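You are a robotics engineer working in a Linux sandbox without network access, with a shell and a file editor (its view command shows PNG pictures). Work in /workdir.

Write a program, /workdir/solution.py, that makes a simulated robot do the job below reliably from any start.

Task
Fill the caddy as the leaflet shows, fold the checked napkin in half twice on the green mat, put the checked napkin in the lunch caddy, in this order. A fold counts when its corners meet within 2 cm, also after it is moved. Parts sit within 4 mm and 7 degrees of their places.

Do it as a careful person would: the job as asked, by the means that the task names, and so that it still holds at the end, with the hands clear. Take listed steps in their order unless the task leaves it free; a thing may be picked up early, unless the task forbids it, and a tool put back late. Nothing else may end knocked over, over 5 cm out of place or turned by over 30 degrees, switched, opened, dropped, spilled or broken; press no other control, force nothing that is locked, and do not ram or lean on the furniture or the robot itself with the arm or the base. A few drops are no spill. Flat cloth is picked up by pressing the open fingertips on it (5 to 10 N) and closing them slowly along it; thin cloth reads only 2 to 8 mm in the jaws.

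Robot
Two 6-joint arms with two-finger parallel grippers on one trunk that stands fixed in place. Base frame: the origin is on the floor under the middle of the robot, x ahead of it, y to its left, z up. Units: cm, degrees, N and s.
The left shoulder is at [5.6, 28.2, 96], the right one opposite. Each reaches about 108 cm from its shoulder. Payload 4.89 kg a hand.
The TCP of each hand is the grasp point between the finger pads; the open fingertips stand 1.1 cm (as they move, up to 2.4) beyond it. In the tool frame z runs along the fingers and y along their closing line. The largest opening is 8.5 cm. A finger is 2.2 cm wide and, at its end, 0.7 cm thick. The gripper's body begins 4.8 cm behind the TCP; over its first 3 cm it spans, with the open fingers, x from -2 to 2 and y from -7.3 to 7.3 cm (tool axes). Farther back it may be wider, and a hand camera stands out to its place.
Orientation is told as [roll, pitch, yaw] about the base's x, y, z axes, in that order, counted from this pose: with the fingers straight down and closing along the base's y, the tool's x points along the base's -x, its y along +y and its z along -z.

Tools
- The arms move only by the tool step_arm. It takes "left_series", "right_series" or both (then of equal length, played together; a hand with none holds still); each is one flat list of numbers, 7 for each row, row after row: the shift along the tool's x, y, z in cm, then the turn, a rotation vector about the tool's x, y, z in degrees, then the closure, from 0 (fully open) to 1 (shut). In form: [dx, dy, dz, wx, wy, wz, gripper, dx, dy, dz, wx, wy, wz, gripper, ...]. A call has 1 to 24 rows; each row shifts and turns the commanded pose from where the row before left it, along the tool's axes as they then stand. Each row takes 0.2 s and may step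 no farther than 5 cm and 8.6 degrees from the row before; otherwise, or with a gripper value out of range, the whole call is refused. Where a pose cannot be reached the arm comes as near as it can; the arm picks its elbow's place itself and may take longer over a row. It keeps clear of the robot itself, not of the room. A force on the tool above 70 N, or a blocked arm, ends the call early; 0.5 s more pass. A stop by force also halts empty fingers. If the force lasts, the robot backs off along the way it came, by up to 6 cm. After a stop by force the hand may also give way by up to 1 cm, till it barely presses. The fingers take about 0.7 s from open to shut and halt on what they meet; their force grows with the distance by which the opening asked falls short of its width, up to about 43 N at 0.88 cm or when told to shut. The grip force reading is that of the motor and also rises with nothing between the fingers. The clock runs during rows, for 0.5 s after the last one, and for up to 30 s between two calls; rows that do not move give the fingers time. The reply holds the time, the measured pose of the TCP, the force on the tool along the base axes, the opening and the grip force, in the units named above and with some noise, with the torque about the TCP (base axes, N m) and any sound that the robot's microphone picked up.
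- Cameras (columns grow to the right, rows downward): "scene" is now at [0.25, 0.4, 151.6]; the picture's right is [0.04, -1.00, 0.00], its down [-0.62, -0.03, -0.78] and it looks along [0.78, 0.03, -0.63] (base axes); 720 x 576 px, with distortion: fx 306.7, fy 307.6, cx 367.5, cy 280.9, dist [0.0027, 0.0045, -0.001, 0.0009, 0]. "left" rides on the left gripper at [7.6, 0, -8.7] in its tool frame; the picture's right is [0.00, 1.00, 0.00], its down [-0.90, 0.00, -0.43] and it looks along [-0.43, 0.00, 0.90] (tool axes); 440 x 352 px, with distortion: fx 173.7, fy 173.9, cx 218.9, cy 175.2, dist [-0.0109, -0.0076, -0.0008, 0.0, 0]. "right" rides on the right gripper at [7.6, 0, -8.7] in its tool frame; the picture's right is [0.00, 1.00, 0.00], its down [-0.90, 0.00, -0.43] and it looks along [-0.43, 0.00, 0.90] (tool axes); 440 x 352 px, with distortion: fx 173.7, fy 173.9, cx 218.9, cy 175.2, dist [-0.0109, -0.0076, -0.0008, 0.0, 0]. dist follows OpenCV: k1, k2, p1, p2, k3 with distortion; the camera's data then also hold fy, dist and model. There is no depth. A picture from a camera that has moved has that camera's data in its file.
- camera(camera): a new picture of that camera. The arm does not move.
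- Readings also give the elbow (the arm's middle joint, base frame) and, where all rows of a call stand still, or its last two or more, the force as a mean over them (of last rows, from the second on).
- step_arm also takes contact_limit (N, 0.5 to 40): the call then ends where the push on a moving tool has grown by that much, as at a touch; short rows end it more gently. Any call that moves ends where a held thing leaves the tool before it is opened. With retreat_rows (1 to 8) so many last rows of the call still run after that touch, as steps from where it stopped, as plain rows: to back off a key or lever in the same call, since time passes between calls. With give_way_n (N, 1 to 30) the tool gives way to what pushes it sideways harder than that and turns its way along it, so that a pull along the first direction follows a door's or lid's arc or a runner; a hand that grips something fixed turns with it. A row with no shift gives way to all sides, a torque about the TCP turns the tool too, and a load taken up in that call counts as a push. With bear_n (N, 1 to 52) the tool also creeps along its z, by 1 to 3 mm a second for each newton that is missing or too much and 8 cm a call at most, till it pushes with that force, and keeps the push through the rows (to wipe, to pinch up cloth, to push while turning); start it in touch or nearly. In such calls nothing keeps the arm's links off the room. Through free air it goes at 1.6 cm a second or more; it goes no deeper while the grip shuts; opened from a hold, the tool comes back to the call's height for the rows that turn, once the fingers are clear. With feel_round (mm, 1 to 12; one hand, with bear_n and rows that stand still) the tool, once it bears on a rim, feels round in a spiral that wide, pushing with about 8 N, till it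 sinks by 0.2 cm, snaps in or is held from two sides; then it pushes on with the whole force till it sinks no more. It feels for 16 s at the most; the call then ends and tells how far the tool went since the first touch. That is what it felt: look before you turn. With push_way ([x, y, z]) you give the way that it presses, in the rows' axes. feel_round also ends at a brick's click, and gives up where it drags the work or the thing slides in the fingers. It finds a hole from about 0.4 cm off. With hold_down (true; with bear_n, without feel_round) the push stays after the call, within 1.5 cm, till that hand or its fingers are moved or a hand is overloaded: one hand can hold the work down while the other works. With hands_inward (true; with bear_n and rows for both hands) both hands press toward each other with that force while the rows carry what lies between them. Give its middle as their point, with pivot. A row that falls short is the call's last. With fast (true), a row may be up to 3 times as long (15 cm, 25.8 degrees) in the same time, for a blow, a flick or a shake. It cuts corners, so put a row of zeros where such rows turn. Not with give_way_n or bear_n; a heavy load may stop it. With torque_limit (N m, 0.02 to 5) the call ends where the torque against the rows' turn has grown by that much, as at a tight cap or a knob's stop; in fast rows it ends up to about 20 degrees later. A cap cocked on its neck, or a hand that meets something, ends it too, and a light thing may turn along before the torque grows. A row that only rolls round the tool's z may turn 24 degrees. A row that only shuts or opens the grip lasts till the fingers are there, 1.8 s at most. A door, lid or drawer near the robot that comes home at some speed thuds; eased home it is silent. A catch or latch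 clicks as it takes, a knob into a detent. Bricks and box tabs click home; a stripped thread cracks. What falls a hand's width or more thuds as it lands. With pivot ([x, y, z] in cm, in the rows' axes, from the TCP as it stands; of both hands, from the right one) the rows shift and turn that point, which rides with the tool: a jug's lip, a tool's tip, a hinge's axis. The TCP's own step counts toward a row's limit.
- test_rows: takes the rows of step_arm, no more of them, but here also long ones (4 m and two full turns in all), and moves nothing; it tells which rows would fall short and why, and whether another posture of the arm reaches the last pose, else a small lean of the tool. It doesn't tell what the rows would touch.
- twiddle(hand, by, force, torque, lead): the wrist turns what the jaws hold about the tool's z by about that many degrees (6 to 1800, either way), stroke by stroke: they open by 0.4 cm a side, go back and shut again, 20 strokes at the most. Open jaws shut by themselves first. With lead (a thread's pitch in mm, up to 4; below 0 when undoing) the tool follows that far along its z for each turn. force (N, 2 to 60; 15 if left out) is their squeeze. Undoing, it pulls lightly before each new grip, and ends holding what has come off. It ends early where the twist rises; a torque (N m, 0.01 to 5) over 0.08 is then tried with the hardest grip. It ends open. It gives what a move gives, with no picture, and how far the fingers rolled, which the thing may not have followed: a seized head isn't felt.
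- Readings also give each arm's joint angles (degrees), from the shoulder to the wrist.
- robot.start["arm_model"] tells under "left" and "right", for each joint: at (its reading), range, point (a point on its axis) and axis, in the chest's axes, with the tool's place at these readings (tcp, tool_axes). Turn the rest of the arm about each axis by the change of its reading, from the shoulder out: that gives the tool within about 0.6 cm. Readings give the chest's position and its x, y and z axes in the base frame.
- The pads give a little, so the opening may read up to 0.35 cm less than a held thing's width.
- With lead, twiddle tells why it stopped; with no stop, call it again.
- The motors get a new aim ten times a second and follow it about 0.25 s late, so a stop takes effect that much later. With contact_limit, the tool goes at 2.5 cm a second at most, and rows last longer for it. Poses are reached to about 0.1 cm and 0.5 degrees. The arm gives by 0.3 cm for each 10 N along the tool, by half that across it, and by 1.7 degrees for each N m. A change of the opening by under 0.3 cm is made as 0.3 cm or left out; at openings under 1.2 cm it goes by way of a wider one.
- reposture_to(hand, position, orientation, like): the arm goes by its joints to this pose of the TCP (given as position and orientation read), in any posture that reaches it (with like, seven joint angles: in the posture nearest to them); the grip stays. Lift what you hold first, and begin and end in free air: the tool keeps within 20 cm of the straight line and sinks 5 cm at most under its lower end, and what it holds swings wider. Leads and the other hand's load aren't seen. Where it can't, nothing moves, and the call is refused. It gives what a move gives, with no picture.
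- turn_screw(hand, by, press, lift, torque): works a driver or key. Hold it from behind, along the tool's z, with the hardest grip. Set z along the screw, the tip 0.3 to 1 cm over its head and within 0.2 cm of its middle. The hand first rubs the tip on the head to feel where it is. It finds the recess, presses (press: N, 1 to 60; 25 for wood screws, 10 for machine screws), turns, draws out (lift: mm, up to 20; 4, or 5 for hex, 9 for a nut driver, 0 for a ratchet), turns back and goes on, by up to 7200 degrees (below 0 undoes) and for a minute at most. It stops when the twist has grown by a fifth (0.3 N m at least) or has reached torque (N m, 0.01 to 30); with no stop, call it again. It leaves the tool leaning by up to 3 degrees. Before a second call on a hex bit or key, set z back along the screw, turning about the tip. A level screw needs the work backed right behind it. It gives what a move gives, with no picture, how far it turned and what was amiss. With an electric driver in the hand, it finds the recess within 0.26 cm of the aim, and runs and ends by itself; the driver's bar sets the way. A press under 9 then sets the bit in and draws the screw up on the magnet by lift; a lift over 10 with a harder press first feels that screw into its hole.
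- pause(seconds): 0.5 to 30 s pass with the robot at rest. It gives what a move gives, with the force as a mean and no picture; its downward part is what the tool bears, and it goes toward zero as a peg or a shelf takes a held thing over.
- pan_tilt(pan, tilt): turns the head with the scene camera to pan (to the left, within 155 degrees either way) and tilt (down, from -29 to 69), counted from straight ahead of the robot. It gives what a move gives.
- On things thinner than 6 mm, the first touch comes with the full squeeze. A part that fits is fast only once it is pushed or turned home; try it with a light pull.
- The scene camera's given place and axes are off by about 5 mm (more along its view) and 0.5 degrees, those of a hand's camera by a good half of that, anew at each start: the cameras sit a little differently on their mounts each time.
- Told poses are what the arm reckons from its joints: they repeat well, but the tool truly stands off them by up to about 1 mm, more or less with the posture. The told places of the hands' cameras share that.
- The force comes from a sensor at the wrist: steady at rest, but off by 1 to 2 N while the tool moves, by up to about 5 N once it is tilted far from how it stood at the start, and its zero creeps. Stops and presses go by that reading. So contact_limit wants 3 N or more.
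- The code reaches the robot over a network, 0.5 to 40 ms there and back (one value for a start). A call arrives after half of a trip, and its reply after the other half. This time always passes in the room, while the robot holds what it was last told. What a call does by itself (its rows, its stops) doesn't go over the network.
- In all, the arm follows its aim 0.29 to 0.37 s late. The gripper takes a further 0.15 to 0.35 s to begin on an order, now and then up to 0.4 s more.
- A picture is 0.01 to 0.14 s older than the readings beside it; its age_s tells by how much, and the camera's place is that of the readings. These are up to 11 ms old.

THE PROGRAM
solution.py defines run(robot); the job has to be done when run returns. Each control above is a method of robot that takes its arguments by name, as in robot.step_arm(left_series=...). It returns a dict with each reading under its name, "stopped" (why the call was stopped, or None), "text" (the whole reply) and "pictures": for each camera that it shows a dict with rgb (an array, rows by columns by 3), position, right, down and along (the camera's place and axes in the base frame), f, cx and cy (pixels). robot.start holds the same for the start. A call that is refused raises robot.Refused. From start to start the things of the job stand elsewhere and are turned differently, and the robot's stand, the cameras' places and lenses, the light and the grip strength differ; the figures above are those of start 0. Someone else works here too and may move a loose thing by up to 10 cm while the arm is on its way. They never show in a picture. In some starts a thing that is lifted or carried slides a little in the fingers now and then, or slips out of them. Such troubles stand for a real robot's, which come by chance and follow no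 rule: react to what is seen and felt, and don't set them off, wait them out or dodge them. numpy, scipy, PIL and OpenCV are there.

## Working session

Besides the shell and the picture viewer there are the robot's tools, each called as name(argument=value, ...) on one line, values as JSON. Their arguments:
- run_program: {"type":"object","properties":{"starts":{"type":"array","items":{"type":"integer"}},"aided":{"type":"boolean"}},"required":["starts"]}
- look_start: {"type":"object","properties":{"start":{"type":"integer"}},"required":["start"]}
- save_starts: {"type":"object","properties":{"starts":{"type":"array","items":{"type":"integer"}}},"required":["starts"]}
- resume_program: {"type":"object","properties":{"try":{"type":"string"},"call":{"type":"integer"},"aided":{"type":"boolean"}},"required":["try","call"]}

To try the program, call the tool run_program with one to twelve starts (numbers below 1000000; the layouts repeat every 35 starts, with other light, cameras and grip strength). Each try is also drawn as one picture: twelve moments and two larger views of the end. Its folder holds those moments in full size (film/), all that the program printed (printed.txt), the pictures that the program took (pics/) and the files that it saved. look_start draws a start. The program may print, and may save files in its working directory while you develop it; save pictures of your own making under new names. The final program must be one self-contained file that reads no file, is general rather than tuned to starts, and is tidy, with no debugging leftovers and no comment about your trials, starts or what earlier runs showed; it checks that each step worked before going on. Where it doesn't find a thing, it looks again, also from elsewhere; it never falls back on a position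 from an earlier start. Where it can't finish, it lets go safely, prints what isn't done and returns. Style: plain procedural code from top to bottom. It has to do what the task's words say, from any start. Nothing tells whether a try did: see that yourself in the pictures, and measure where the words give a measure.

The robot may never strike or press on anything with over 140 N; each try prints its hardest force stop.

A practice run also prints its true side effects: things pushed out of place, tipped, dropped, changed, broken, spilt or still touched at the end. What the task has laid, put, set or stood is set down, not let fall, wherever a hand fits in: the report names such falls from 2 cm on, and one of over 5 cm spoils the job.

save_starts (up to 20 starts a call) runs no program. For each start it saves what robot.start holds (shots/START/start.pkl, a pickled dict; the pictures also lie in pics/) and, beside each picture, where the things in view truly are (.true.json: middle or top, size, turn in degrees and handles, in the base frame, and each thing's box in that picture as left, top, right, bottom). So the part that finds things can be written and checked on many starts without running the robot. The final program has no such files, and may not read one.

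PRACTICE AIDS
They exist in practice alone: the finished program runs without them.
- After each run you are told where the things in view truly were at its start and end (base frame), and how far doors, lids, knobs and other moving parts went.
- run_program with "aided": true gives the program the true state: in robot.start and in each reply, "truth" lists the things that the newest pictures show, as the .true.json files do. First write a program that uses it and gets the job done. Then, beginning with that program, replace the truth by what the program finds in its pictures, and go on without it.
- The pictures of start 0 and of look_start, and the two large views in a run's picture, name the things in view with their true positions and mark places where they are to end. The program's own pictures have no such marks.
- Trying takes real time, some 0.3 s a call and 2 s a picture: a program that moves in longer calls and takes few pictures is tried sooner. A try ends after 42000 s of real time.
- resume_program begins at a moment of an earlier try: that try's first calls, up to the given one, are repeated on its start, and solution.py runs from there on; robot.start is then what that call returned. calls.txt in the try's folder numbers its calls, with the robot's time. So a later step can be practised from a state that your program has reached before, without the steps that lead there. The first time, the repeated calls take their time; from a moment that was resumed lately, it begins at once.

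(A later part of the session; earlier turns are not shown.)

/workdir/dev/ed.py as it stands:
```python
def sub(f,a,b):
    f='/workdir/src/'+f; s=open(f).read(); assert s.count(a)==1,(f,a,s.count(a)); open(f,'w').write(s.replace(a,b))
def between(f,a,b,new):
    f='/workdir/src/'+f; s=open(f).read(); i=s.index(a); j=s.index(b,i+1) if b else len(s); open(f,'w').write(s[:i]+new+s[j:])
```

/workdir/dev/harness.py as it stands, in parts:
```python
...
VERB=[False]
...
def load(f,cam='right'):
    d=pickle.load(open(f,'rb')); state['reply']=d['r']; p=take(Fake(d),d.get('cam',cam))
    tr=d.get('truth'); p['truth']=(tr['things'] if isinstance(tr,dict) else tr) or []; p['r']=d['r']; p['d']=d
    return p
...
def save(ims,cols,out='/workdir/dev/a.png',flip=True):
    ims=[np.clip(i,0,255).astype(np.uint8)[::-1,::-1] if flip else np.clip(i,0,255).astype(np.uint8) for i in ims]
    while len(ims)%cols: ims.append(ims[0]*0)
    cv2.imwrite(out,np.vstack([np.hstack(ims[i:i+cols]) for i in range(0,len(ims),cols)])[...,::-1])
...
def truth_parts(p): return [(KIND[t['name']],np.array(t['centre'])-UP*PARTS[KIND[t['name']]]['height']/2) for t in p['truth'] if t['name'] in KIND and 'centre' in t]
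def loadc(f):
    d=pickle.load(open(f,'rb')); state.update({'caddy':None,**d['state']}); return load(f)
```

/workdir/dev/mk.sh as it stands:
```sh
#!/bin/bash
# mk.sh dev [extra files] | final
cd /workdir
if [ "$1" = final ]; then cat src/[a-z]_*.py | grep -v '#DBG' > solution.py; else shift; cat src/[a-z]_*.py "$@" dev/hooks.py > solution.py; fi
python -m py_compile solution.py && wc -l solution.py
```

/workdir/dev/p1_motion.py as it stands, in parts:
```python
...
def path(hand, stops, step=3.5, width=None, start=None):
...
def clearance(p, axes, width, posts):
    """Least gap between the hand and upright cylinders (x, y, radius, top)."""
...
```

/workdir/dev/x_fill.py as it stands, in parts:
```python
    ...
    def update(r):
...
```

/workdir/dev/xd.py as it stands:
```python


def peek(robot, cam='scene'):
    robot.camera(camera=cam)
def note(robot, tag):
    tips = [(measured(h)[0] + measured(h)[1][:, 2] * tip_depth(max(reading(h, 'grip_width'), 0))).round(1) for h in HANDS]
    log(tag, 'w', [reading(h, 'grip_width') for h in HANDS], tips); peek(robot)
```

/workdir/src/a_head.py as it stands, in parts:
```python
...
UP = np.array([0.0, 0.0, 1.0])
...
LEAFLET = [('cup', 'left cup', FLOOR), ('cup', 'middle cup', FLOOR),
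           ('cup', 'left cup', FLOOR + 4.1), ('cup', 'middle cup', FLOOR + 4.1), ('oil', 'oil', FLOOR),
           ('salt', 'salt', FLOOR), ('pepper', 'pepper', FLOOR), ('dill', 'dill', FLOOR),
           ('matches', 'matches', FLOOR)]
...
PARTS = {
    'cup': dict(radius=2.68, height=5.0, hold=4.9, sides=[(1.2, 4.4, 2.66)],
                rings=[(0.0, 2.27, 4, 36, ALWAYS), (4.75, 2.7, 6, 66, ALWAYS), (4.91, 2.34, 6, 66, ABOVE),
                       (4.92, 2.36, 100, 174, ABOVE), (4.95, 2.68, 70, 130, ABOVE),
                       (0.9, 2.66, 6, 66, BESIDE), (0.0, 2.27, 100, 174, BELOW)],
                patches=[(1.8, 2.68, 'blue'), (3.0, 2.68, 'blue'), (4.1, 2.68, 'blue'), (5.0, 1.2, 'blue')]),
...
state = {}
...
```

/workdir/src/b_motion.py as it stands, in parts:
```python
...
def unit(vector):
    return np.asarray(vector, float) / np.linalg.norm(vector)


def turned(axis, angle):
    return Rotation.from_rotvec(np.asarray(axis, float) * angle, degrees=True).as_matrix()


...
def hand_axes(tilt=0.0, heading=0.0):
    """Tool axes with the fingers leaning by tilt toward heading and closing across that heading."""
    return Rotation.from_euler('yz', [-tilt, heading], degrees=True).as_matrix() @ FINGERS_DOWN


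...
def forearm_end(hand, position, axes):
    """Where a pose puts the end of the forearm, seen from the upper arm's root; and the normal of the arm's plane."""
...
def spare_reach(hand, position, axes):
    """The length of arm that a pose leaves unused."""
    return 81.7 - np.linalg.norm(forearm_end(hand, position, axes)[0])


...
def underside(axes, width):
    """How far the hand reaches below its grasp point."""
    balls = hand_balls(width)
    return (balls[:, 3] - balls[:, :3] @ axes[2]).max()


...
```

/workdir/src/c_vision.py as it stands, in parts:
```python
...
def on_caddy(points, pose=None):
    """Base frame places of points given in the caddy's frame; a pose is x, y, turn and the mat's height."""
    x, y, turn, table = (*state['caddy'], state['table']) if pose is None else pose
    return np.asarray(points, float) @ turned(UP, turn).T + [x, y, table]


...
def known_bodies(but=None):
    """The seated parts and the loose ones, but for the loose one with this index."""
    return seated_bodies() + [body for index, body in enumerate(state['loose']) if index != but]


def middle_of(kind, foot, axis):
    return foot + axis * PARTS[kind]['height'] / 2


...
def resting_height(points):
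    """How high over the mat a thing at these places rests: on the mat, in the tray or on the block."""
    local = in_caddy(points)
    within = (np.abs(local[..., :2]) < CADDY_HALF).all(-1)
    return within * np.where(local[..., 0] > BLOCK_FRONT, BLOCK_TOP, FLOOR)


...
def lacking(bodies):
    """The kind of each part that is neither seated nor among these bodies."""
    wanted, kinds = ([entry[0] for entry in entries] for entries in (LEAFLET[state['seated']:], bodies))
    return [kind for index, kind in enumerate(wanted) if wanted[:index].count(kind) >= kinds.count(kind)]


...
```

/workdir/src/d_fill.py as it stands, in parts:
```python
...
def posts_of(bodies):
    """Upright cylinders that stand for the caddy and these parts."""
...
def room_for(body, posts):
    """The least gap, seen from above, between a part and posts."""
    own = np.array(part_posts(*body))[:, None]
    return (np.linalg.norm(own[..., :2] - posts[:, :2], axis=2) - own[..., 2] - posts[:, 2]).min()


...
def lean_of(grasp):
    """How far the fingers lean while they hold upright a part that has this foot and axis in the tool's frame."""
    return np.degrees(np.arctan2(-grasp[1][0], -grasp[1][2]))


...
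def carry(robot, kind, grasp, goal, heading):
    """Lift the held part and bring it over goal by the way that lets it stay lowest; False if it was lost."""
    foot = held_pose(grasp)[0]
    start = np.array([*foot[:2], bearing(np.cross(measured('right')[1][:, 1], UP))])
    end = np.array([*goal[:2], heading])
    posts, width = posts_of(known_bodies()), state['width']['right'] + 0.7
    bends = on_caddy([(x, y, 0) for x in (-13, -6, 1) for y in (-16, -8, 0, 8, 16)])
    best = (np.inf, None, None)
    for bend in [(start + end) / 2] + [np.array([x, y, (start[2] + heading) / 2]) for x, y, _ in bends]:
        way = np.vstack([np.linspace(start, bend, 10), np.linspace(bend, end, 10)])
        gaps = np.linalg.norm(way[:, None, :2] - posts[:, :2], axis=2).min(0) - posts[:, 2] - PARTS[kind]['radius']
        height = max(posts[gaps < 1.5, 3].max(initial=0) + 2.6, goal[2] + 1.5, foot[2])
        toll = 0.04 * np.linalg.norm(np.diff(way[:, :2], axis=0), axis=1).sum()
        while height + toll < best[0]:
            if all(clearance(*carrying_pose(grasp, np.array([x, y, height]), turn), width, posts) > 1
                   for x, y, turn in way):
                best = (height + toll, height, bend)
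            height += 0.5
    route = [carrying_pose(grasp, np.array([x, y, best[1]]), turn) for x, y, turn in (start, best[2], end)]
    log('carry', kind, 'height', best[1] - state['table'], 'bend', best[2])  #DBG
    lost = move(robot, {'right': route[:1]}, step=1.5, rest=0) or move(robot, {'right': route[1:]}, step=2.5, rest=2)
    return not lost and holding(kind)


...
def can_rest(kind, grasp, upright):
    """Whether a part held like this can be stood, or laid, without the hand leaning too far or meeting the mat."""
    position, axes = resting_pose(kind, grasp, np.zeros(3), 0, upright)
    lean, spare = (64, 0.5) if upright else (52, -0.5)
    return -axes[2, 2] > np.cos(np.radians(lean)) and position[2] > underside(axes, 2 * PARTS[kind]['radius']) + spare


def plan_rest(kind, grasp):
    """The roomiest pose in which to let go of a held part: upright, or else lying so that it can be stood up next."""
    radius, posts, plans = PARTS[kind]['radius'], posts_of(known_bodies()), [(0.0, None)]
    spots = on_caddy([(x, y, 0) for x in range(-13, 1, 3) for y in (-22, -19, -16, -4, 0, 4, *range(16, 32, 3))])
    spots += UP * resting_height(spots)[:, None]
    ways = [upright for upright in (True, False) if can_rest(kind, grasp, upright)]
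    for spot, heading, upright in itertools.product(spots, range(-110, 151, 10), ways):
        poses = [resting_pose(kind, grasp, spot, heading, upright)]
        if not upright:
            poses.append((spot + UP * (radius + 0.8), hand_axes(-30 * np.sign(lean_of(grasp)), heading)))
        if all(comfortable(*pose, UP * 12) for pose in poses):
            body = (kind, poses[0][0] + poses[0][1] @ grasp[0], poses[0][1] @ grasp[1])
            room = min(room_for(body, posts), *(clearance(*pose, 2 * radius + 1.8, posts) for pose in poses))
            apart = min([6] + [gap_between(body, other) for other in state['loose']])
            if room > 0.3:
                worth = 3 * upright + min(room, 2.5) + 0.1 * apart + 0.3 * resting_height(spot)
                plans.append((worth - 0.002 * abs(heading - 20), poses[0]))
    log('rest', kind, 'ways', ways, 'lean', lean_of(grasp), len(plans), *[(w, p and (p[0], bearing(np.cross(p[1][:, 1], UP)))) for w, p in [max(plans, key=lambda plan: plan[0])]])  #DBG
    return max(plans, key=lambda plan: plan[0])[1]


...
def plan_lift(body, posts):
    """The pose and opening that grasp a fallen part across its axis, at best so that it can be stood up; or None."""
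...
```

```bash
cd /workdir && python - <<'EOF'
exec(open('/workdir/dev/ed.py').read())
sub('d_fill.py','''    best = (np.inf, None, None)
''','''    unfound = len(lacking(state['loose'])) > 1
    best, least = (np.inf, None, None), max(goal[2] + 1.5, foot[2], state['table'] + 10.5 * unfound)
''')
sub('d_fill.py',"height = max(posts[gaps < 1.5, 3].max(initial=0) + 2.6, goal[2] + 1.5, foot[2])","height = max(posts[gaps < 1.5, 3].max(initial=0) + 2.6, least)")
EOF
awk '$1>=66 && $1<=125' runs/041_start1039/log.txt | cut -c1-190 | grep -v "both\|  cand"; echo; awk '$1>=68 && $1<=100' runs/041_start607/log.txt | cut -c1-190 | grep -v "both\|  cand"
```

```text
 66  119.6 sits cup [0.02 0.01 0.  ] 0.82 (0.97 1.00)
 66  119.6 PLAN cup ([83.05 -0.55 73.99] (20 105 45))
 68  122.2 there cup [ 0.01 -0.08  0.  ] 0.73 0.99
 70  127.4    true cup (83.10 -0.70 76.50) rel [ 0.04 -0.07 -2.38] tilt 0 yaw -103.00
 70  127.4 there cup [ 0. -0.  0.] 0.73 0.98
 71  129.7 grip 5.36 18.30
 71  129.7 carry cup height 8.20 bend [ 86.44 -17.88  74.97]
 72  131.5 STOP stopped in row 6 (right hand): the held thing left the tool; the commanded pose is now the measured one
 73  131.5 RETRY cup
 76  138.9    true cup (88.20 -1.70 76.70) rel [  8.78  16.18 -25.32] tilt 90 yaw -100.00
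 76  138.9 track [ 85.39 -17.88   0.1 ] 0.99
 78  141.4    true cup (88.20 -1.70 76.70) rel [ 10.73  36.18 -19.18] tilt 90 yaw -100.00
 80  144.6    true cup (88.20 -1.70 76.70) rel [ 10.91  -1.79 -19.17] tilt 90 yaw -100.00
 80  144.6   suspect cup [87.59 -2.28 76.67] 0.94
 80  144.6   suspect cup [91.19  0.52 76.67] 0.61
 80  144.6   suspect cup [86.39  2.12 76.67] 0.23
 82  148.9    true cup (88.20 -1.70 76.70) rel [  4.25   2.34 -11.83] tilt 90 yaw -100.00
 84  150.9    true cup (88.20 -1.70 76.70) rel [ -6.97  10.76 -12.15] tilt 90 yaw -100.00
 86  153.5    true cup (88.20 -1.70 76.70) rel [  3.94 -11.67 -12.14] tilt 90 yaw -100.00
 86  153.5 CLOSE cup [87.59 -2.28 76.67] -> [88.18 -1.49 76.63] [ 0.98 -0.17  0.02] 0.60
 86  153.5   suspect pepper [93.59 -1.48 75.55] 0.46
 86  153.5   suspect pepper [96.79  1.72 75.55] 0.24
 86  153.5   suspect pepper [87.19 -5.48 75.55] 0.13
 88  160.6    true cup (88.20 -1.70 76.70) rel [ -0.44   2.14 -11.29] tilt 90 yaw -100.00
 90  162.6    true cup (88.20 -1.70 76.70) rel [-10.58  11.13 -12.24] tilt 90 yaw -100.00
 92  165.2    true cup (88.20 -1.70 76.70) rel [ -0.04 -11.6  -12.17] tilt 90 yaw -100.00
 92  165.2 CLOSE pepper [93.59 -1.48 75.55] -> [93.47 -1.04 77.34] [0. 0. 1.] 0.69
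 92  165.2 LOOSE ((matches [ 75.99 -44.86] 1.00) (oil [ 88.93 -36.33] 1.00) (dill [81.84  5.95] 1.00) (salt [74.63  0.37] 1.00) (cup [85.72 -1.05] 0.02) (pepper [93.47 -1.04] 1.00))
 92  165.2 PLAN cup None
 92  165.2 LIFT cup [86.92 -1.22 76.91] heading -10.17 z [ 0.23 -0.18 -0.96] y [ 0.17  0.97 -0.14] 7.16
 94  178.8 at it w (8.52 7.20) ([ 58.   50.1 102.9] [87.4 -1.5 75.5])
 96  178.8    true cup (88.20 -1.70 76.70) rel [ 1.2  -0.48 -0.28] tilt 90 yaw -100.00
 97  181.0 rest cup ways (False) lean 103.73 396 (3.26 ([ 74.2  -18.1   77.63] 10.00))
100  191.7 set down w (8.52 5.28) ([ 58.   50.1 102.9] [ 74.7 -18.   78.2])
104  195.0 RETRY cup
106  199.4 track [ 85.44 -17.89   0.18] 0.99
110  205.1 LOOSE ((matches [ 76.02 -44.86] 1.00) (oil [ 88.97 -36.33] 1.00) (dill [81.86  5.94] 1.00) (cup [ 71.9 -18.4] 1.00) (salt [74.65  0.35] 1.00) (pepper [93.46 -1.02] 1.00))
110  205.1 PLAN cup ([ 71.9  -18.4   74.59] (20 0 45))
112  209.9 there cup [0.03 0.03 0.  ] 0.79 0.89
114  215.0    true cup (72.00 -18.50 77.10) rel [ 0.11 -0.15 -2.41] tilt 0 yaw -94.00
114  215.0 there cup [-0.04  0.04  0.  ] 0.75 1.00
115  216.6 grip 5.40 20.10
115  216.6 carry cup height 8.20 bend [ 85.66 -18.1   22.43]
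118  222.0    true cup (99.50 -17.70 84.80) rel [ 0.08  0.04 -2.44] tilt 0 yaw -49.00
118  222.0 held cup [-0.01  0.15 -0.09 -0.23 -0.03] 0.85 steady 0.81
118  222.0 track [ 85.42 -17.93   0.18] 0.98
121  228.5 lowered cup short -0.01 (-0.20 0.80 1.50) 5.40

 68  123.1 there cup [ 0.11 -0.09  0.  ] 0.66 0.97
 70  128.3    true cup (81.00 -7.10 76.50) rel [ 0.1  -0.03 -2.34] tilt 0 yaw -88.00
 70  128.3 there cup [0.02 0.09 0.  ] 0.66 0.97
 71  129.9 grip 5.40 27.00
 71  129.9 carry cup height 8.20 bend [ 81.4  -22.92  67.5 ]
 72  131.5 STOP stopped in row 5 (right hand): the held thing left the tool; the commanded pose is now the measured one
 73  131.5 RETRY cup
 76  138.8 track [ 80.39 -22.95   0.05] 0.97
 80  144.5 LOOSE ((oil [ 84.13 -41.1 ] 1.00) (matches [ 67.49 -49.76] 1.00) (dill [79.26 -0.44] 1.00) (salt [73.08 -4.68] 1.00) (cup [81.61 -6.93] 1.00) (pepper [89.34 -5.55] 1.00))
 80  144.5 PLAN cup ([81.61 -6.93 73.92] (20 -65 45))
 82  151.0 there cup [ 0.06 -0.04  0.  ] 0.57 0.69
 84  155.9 RETRY cup
 87  162.6 track [ 80.37 -22.91  -0.03] 0.96
 91  168.3   suspect dill [78.57 -0.91 75.48] 0.47
 91  168.3   suspect dill [81.37  3.89 75.48] 0.16
 97  177.2 CLOSE dill [78.57 -0.91 75.48] -> [79.32 -0.49 77.27] [0. 0. 1.] 0.68
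 97  177.2 LOOSE ((oil [ 84.13 -41.08] 1.00) (matches [ 67.5  -49.75] 1.00) (cup [78.55 -6.89] 1.00) (pepper [89.36 -5.53] 1.00) (salt [73.08 -4.69] 1.00) (dill [79.32 -0.49] 1.00))
 97  177.2 PLAN cup ([78.55 -6.89 73.92] (20 110 45))
 99  186.6 there cup [ 0.07 -0.06  0.  ] 0.64 0.98
```

```bash
cd /workdir && sed -n 80,88p runs/041_start607/calls.txt; cat runs/041_start607/printed.txt; ls runs/041_start607 | grep -v pkl; python - <<'EOF'
exec(open('/workdir/dev/harness.py').read())
ims=[]
for n in (80,82,87):
    p=loadc(f'runs/041_start607/c{n:03d}.pkl'); print(n,[(k,f.round(1)) for k,f in truth_parts(p)]); print(p['r']['right_position'],p['r']['right_orientation'],p['r']['right_joint angles'],p['r']['right_grip_width'])
    ims.append(cv2.resize(p['rgb'],None,fx=1.5,fy=1.5))
save(ims,3,'dev/v2.png')
EOF
```

```text
80 144.5 s camera
81 151.0 s step_arm
82 151.0 s camera
83 155.9 s step_arm
84 158.4 s pause
85 159.7 s step_arm
86 162.6 s step_arm
87 162.6 s camera
88 165.1 s step_arm
Done.
calls.txt
film
film.png
log.txt
pics
printed.txt
solution.py
80 [('salt', array([73.1, -4.8, 74. ])), ('pepper', array([89.5, -5.6, 74. ])), ('dill', array([79.4, -0.5, 74. ])), ('matches', array([ 67.5, -49.8,  74. ])), ('oil', array([ 84.2, -41.2,  74. ])), ('cup', array([ 94.5, -15.7,  74.6])), ('cup', array([81.7, -7.1, 74. ])), ('cup', array([ 94.5, -15.6,  78.7])), ('cup', array([ 94.5, -23.1,  74.6]))]
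[72.39, -4.91, 95.93] [0.0, -21.9, 25.0] [18.2, 30.5, 0.0, 86.8, 139.0, 87.4, -6.3] 8.51
82 [('salt', array([73.1, -4.8, 74. ])), ('pepper', array([89.5, -5.6, 74. ])), ('dill', array([79.4, -0.5, 74. ])), ('matches', array([ 67.5, -49.8,  74. ])), ('oil', array([ 84.2, -41.2,  74. ])), ('cup', array([ 94.5, -15.7,  74.6])), ('cup', array([81.7, -7.1, 74. ])), ('cup', array([ 94.5, -15.6,  78.7])), ('cup', array([ 94.5, -23.1,  74.6]))]
[81.51, -6.91, 89.34] [0.2, -19.9, -64.8] [21.3, 53.9, 0.0, 49.7, 105.3, 109.8, 85.8] 7.24
87 [('salt', array([73.1, -4.8, 74. ])), ('pepper', array([89.5, -5.6, 74. ])), ('dill', array([79.4, -0.5, 74. ])), ('matches', array([ 67.5, -49.8,  74. ])), ('oil', array([ 84.2, -41.2,  74. ])), ('cup', array([ 94.5, -15.7,  74.6])), ('cup', array([78.7, -7. , 74. ])), ('cup', array([ 94.5, -15.6,  78.7])), ('cup', array([ 94.5, -23.1,  74.6]))]
[74.4, -22.93, 101.92] [-0.1, -5.1, 0.2] [4.9, 27.2, 0.0, 75.6, 107.8, 90.5, 4.6] 8.51
```

View /workdir/dev/v2.png

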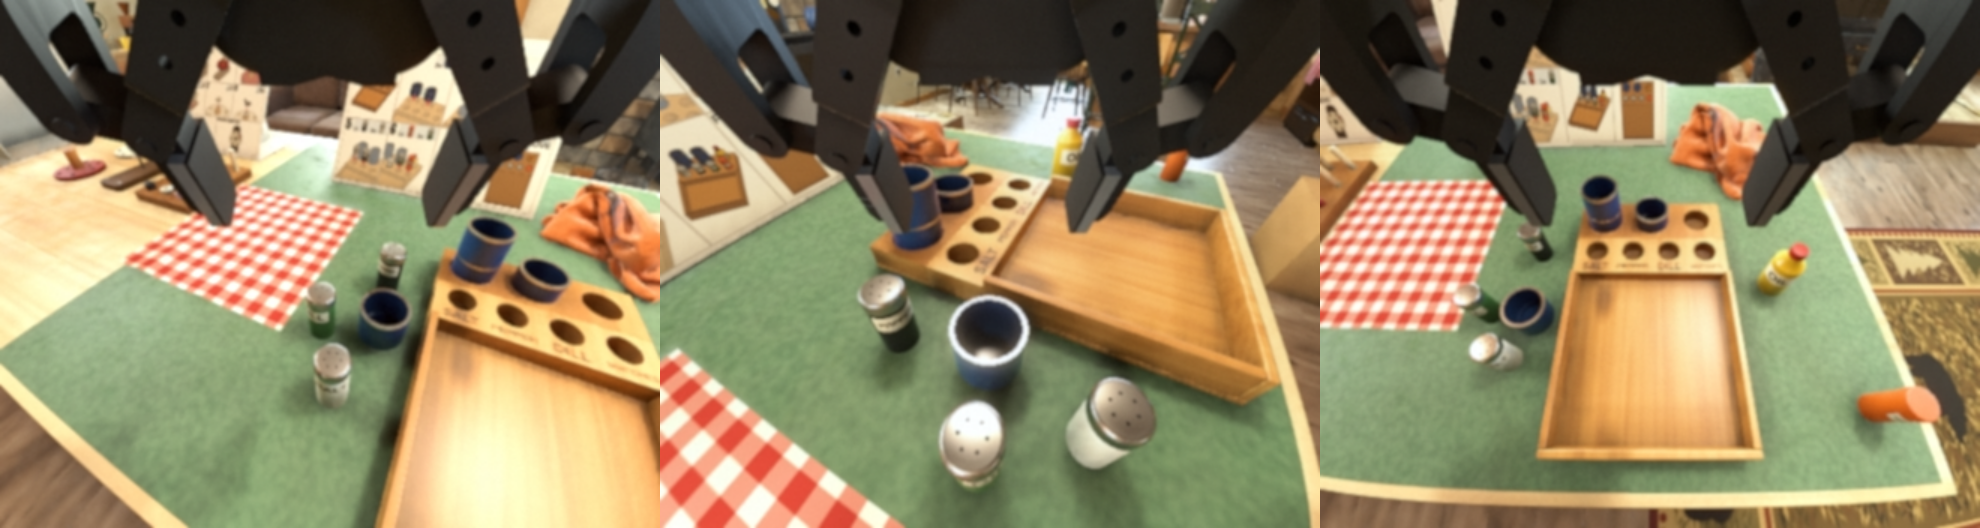

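```bash
cd /workdir && ls -la runs/040_start1039 | head; cat dev/xt.py dev/xt2.py dev/xr.py dev/rl.sh; cat > dev/t55.py <<'EOF'
exec(open('/workdir/dev/harness.py').read())
p=loadc('runs/041_start1039/c110.pkl'); 
loose=[('matches',np.array([76.02,-44.86,74]),UP),('oil',np.array([88.97,-36.33,74]),UP),('dill',np.array([81.86,5.94,74]),UP),('salt',np.array([74.65,.35,74]),UP),('pepper',np.array([93.46,-1,74]),UP)]
VERB[0]=True
for yaw in range(0,360,30):
    ax=turned(UP,yaw+10)[:,0]; body=('cup',np.array([75.5,-18.2,77.28])-2.5*ax,ax); state['loose']=loose
    pl=plan_lift(body,posts_of(known_bodies()))
    if pl is None: print(yaw+10,None); continue
    pos,A,w=pl; g=(A.T@(body[1]-pos),A.T@ax)
    print(yaw+10,pos,A[:,2],w,'lean %.0f'%lean_of(g),can_rest('cup',g,True),can_rest('cup',g,False)); plan_rest('cup',g)
EOF
python dev/t55.py
```

```text
total 8
drwxr-xr-x   2 agent agent 4096 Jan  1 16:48 .
drwxr-xr-x 139 agent agent 4096 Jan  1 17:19 ..


def topple(robot, count, seed):
    rng = np.random.default_rng(seed)
    order = rng.permutation(len(LEAFLET))[:count]
    for k in order:
        kind, hole, level = LEAFLET[k]
        seat = seat_of(hole, FLOOR)
        keep = state['loose']
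        plan = max([plan_grasp(i, seat) for i, b in enumerate(state['loose']) if b[0] == kind], key=lambda o: o[0])[1]
        if plan is None: continue
        index, tilt, heading, seat_heading = plan
        start = state['loose'][index][1]
        grasp = pick_up(robot, index, hand_axes(tilt, heading))
        if grasp is None: continue
        share = rng.choice([0.0, 0.0, rng.uniform(0.1, 0.75), rng.uniform(0.1, 0.75), rng.uniform(0.1, 0.75)])
        goal = start + (on_caddy([0, 0, 0]) - start) * share * 1.3
        goal[2] = state['table'] + 4
        if not carry(robot, kind, grasp, goal, heading): continue
        p, A = measured('right')
        ang = rng.uniform(0, 360)
        R = turned(turned(UP, ang)[:, 0], rng.uniform(28, 36) + 10 * (kind == 'cup'))
        move(robot, {'right': [within_reach('right', p, R @ A)]})
        set_jaws(robot, ['right'], [WIDE, WIDE])
        shift(robot, ['right'], UP * 4)
        log('TOPPLED', kind, goal)
        state['loose'] = [b for b in state['loose'] if np.linalg.norm(b[1][:2] - goal[:2]) > 9] + [b for b in state['loose'] if np.linalg.norm(b[1][:2] - goal[:2]) <= 9]


def seed_of(robot):
    return int(robot.start['pictures']['scene']['rgb'].astype(int).sum() % 100000)


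def do_job(robot, undone):
    move(robot, {'left': [([58, 50, 104], hand_axes())]})
    pics = learn_camera(robot)
    survey(robot, pics)
    topple(robot, 3, seed_of(robot))
    robot.pause(seconds=3)
    log('DATA')
    for _ in range(8):
        survey(robot)
        fallen = [b for b in state['loose'] if b[2][2] < 1]
        if not fallen: break
        clear_up(robot, fallen[:1])
    undone[:] = [] if not (fallen or lacking(state['loose'])) else [f"lacking {lacking(state['loose'])} fallen {[b[0] for b in fallen]}"]


def resume_state(robot, f):
    import pickle
    d = pickle.load(open(f, 'rb'))['state']
    state.update(d); state['reply'] = robot.start; state['first views'] = []
    state['width'] = {h: WIDE if reading(h, 'grip_width') > 8 else max(reading(h, 'grip_width'), 0) for h in HANDS}
#!/bin/bash
for d in "$@"; do echo "== $d"; sed -n '/DATA/,$p' $d/log.txt | grep -E 'CLOSE|LIFT|ROLL|rest |STOP|STRAYED|HEARD' | grep -v '\[0. 0. 1.\] 0.[4-9]' | cut -c1-140; done
10 [ 75.8  -18.15  77.28] [ 0.  0. -1.] 7.16 lean 90 False True
rest cup ways [False] lean 90.0 471 (np.float64(3.2800000000000002), (array([ 75.72, -17.81,  77.27]), 19.999999999999996))
40 [ 75.84 -17.89  77.47] [-0.44 -0.48 -0.76] 7.16 lean 50 True True
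rest cup ways [True, False] lean 50.00000000000001 386 (np.float64(6.0), (array([72.17, 13.16, 76.94]), -30.000000000000004))
70 [ 75.6  -17.92  77.28] [-0.24 -0.66 -0.71] 7.16 lean 45 True True
rest cup ways [True, False] lean 45.0 434 (np.float64(6.04), (array([72.34, 13.07, 76.79]), -9.999999999999998))
100 [ 75.45 -17.9   77.28] [ 0.09 -0.64 -0.77] 7.16 lean 50 True True
rest cup ways [True, False] lean 50.00000000000001 381 (np.float64(6.0), (array([72.34, 13.07, 76.79]), -30.000000000000004))
130 [ 75.31 -17.97  77.28] [ 0.41 -0.49 -0.77] 7.16 lean 50 True True
rest cup ways [True, False] lean 50.00000000000001 373 (np.float64(6.0), (array([72.34, 13.07, 76.79]), -30.000000000000004))
160 [ 75.22 -18.1   77.28] [ 0.66 -0.26 -0.71] 7.16 lean -45 True True
rest cup ways [True, False] lean -45.0 471 (np.float64(6.199999999999999), (array([ 78.45, -21.91,  77.39]), 59.99999999999999))
190 [ 75.2  -18.25  77.28] [ 0.63  0.11 -0.77] 7.16 lean -50 True True
rest cup ways [True, False] lean -50.000000000000014 430 (np.float64(6.18), (array([ 75.44, -17.92,  77.39]), -29.999999999999996))
220 [ 75.27 -18.39  77.28] [ 0.51  0.4  -0.77] 7.16 lean -50 True True
rest cup ways [True, False] lean -50.00000000000001 423 (np.float64(6.18), (array([ 75.44, -17.92,  77.39]), -30.000000000000004))
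250 [ 75.4  -18.48  77.28] [ 0.17  0.47 -0.87] 7.16 lean -60 True True
rest cup ways [True, False] lean -60.00000000000001 544 (np.float64(6.119999999999999), (array([ 78.42, -13.91,  77.39]), -59.99999999999999))
280 [ 75.55 -18.5   77.28] [-0.1   0.7  -0.71] 7.16 lean 45 True True
rest cup ways [True, False] lean 45.0 433 (np.float64(6.04), (array([72.34, 13.07, 76.79]), -9.999999999999998))
310 [ 75.69 -18.43  77.28] [-0.45  0.54 -0.71] 7.16 lean 45 True True
rest cup ways [True, False] lean 44.99999999999999 434 (np.float64(6.04), (array([72.34, 13.07, 76.79]), -10.0))
340 [ 75.78 -18.3   77.28] [-0.66  0.26 -0.71] 7.16 lean 45 True True
rest cup ways [True, False] lean 45.0 433 (np.float64(6.04), (array([72.34, 13.07, 76.79]), -9.999999999999996))
```

```bash
cd /workdir && cat > dev/t56.py <<'EOF'
exec(open('/workdir/dev/harness.py').read())
p=loadc('runs/041_start1039/c110.pkl'); 
state['loose']=[]
posts=posts_of(known_bodies())
for yaw in (-20,-2,10,22,38):
  for tilt in (-45,-35,-30,-25):
    A=hand_axes(tilt,yaw); pos=np.array([75.8,-18.15,77.3])
    end,normal=forearm_end('right',pos,A)
    print(yaw,tilt,'spare %.1f %.1f'%(spare_reach('right',pos,A),spare_reach('right',pos+UP*12,A)),'clear %.1f'%clearance(pos,A,7.16,posts),'under %.2f'%underside(A,7.16),'endz %.1f'%(96+end[2]-74), 'n %.2f'%(A[:,2]@normal))
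EOF
python dev/t56.py
```

```text
-20 -45 spare 2.2 0.5 clear 3.0 under 1.85 endz 27.2 n 0.28
-20 -35 spare 5.9 3.9 clear 3.3 under 1.89 endz 28.5 n 0.23
-20 -30 spare 7.8 5.7 clear 3.5 under 1.90 endz 28.9 n 0.21
-20 -25 spare 9.7 7.5 clear 3.6 under 1.89 endz 29.1 n 0.18
-2 -45 spare -0.3 -2.0 clear 3.5 under 1.85 endz 27.4 n 0.10
-2 -35 spare 3.8 1.8 clear 3.7 under 1.89 endz 28.8 n 0.09
-2 -30 spare 5.9 3.9 clear 3.8 under 1.90 endz 29.2 n 0.08
-2 -25 spare 8.1 5.9 clear 3.8 under 1.89 endz 29.4 n 0.07
10 -45 spare -1.1 -2.8 clear 3.6 under 1.85 endz 27.5 n -0.02
10 -35 spare 3.1 1.2 clear 3.9 under 1.89 endz 28.9 n -0.01
10 -30 spare 5.3 3.3 clear 4.0 under 1.90 endz 29.3 n -0.01
10 -25 spare 7.6 5.4 clear 4.1 under 1.89 endz 29.5 n -0.01
22 -45 spare -1.2 -2.8 clear 3.4 under 1.85 endz 27.4 n -0.14
22 -35 spare 3.1 1.1 clear 3.7 under 1.89 endz 28.8 n -0.11
22 -30 spare 5.3 3.2 clear 3.9 under 1.90 endz 29.2 n -0.10
22 -25 spare 7.5 5.4 clear 3.9 under 1.89 endz 29.4 n -0.09
38 -45 spare -0.2 -1.8 clear 3.0 under 1.85 endz 27.2 n -0.29
38 -35 spare 3.9 2.0 clear 3.1 under 1.89 endz 28.5 n -0.24
38 -30 spare 6.0 4.0 clear 3.1 under 1.90 endz 28.9 n -0.22
38 -25 spare 8.2 6.1 clear 3.2 under 1.89 endz 29.1 n -0.19
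```

```bash
cd /workdir && cat > dev/t57.py <<'EOF'
exec(open('/workdir/dev/harness.py').read())
import os,collections
rng=np.random.default_rng(int(sys.argv[1])); N=int(sys.argv[2])
runs=[r for r in sorted(glob.glob('runs/03[3-7]_*')+glob.glob('runs/041*')) if os.path.exists(r+'/c019.pkl')]
cnt=collections.Counter()
for it in range(N):
    run=runs[rng.integers(len(runs))]
    fs=[f for f in sorted(glob.glob(run+'/c*.pkl'))[7:60]]
    st=pickle.load(open(fs[rng.integers(len(fs))],'rb'))['state']
    if not st['loose'] or st['seated']>8: continue
    state.update(st); kind=LEAFLET[st['seated']][0]
    loose=list(st['loose']); idx=[i for i,b in enumerate(loose) if b[0]==kind]
    if not idx: continue
    start=loose.pop(idx[0])[1]; state['loose']=loose; P=PARTS[kind]; posts=posts_of(known_bodies())
    for _ in range(100):
        spot=start+(on_caddy([0,0,0])-start)*rng.choice([0,rng.uniform(0,1.2)])+np.r_[rng.normal(0,4,2),0]; spot[2]=state['table']; spot[2]+=resting_height(spot)
        ax=turned(UP,rng.uniform(0,360))[:,0]; body=(kind,spot+UP*P['radius']-ax*P['height']/2,ax)
        if room_for(body,posts)>0.05: break
    steps='fail'
    for k in range(4):
        pl=plan_lift(body,posts)
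        if pl is None: steps=f'nolift{k}'; break
        pos,A,w=pl; g=(A.T@(body[1]-pos),A.T@body[2]); ha=unit(g[1]*[1,0,1]); g=((A.T@(middle_of(*body)-pos))*[1,0,1]-ha*P['height']/2,ha)
        r=plan_rest(kind,g)
        if r is None: steps=f'norest{k}'; break
        body=(kind,r[0]+r[1]@g[0]+np.r_[rng.normal(0,0.6,2),0],turned(UP,rng.normal(0,5))@r[1]@g[1])
        if body[2][2]>0.9: steps=k+1; break
    cnt[(kind if kind in('cup','oil') else 'small',steps)]+=1
print(sorted(cnt.items(),key=str))
EOF
(timeout 550 python dev/t57.py 1 160 > dev/o1.txt 2>&1 &); sleep 3; python - <<'EOF'
exec(open('/workdir/dev/ed.py').read())
sub('d_fill.py',"poses.append((spot + UP * (radius + 0.8), hand_axes(-30 * np.sign(lean_of(grasp)), heading)))","poses.append((spot + UP * (radius + 0.8), hand_axes(-48 * np.sign(lean_of(grasp)), heading)))")
EOF
timeout 550 python dev/t57.py 1 160; cat dev/o1.txt
```

```text
[(('cup', 1), 33), (('cup', 2), 19), (('oil', 1), 3), (('small', 1), 13), (('small', 2), 8)]
```

```bash
cd /workdir && sleep 15; cat dev/o1.txt; (timeout 560 python dev/t57.py 2 300 > dev/o2.txt 2>&1 &); timeout 560 python dev/t57.py 3 300; sleep 10; cat dev/o2.txt
```

```text
[(('cup', 'nolift0'), 1), (('cup', 1), 37), (('cup', 2), 14), (('cup', 3), 1), (('oil', 1), 2), (('small', 'nolift0'), 1), (('small', 1), 17), (('small', 2), 7)]
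Still running in the background as job /tmp/bash_jobs.1000/c40013815cc7 (pid 4692).
```

```bash
cd /workdir; cat /tmp/bash_jobs.1000/c40013815cc7/stdout /tmp/bash_jobs.1000/c40013815cc7/rc; cat dev/o2.txt; pgrep -af t57; grep -n "\-48 \*" src/d_fill.py
```

```text
[(('cup', 'nolift0'), 1), (('cup', 1), 37), (('cup', 2), 14), (('cup', 3), 1), (('oil', 1), 2), (('small', 'nolift0'), 1), (('small', 1), 17), (('small', 2), 7)]
0
270:            poses.append((spot + UP * (radius + 0.8), hand_axes(-48 * np.sign(lean_of(grasp)), heading)))
```

```bash
cd /workdir && dev/mk.sh dev dev/xd.py && awk 'length>120 && !/#DBG/' src/*.py
```

```text
1703 solution.py
            failures = sum(np.linalg.norm(place - foot) < 1 and abs(way - heading) < 30 for place, way in state['tried'])
```

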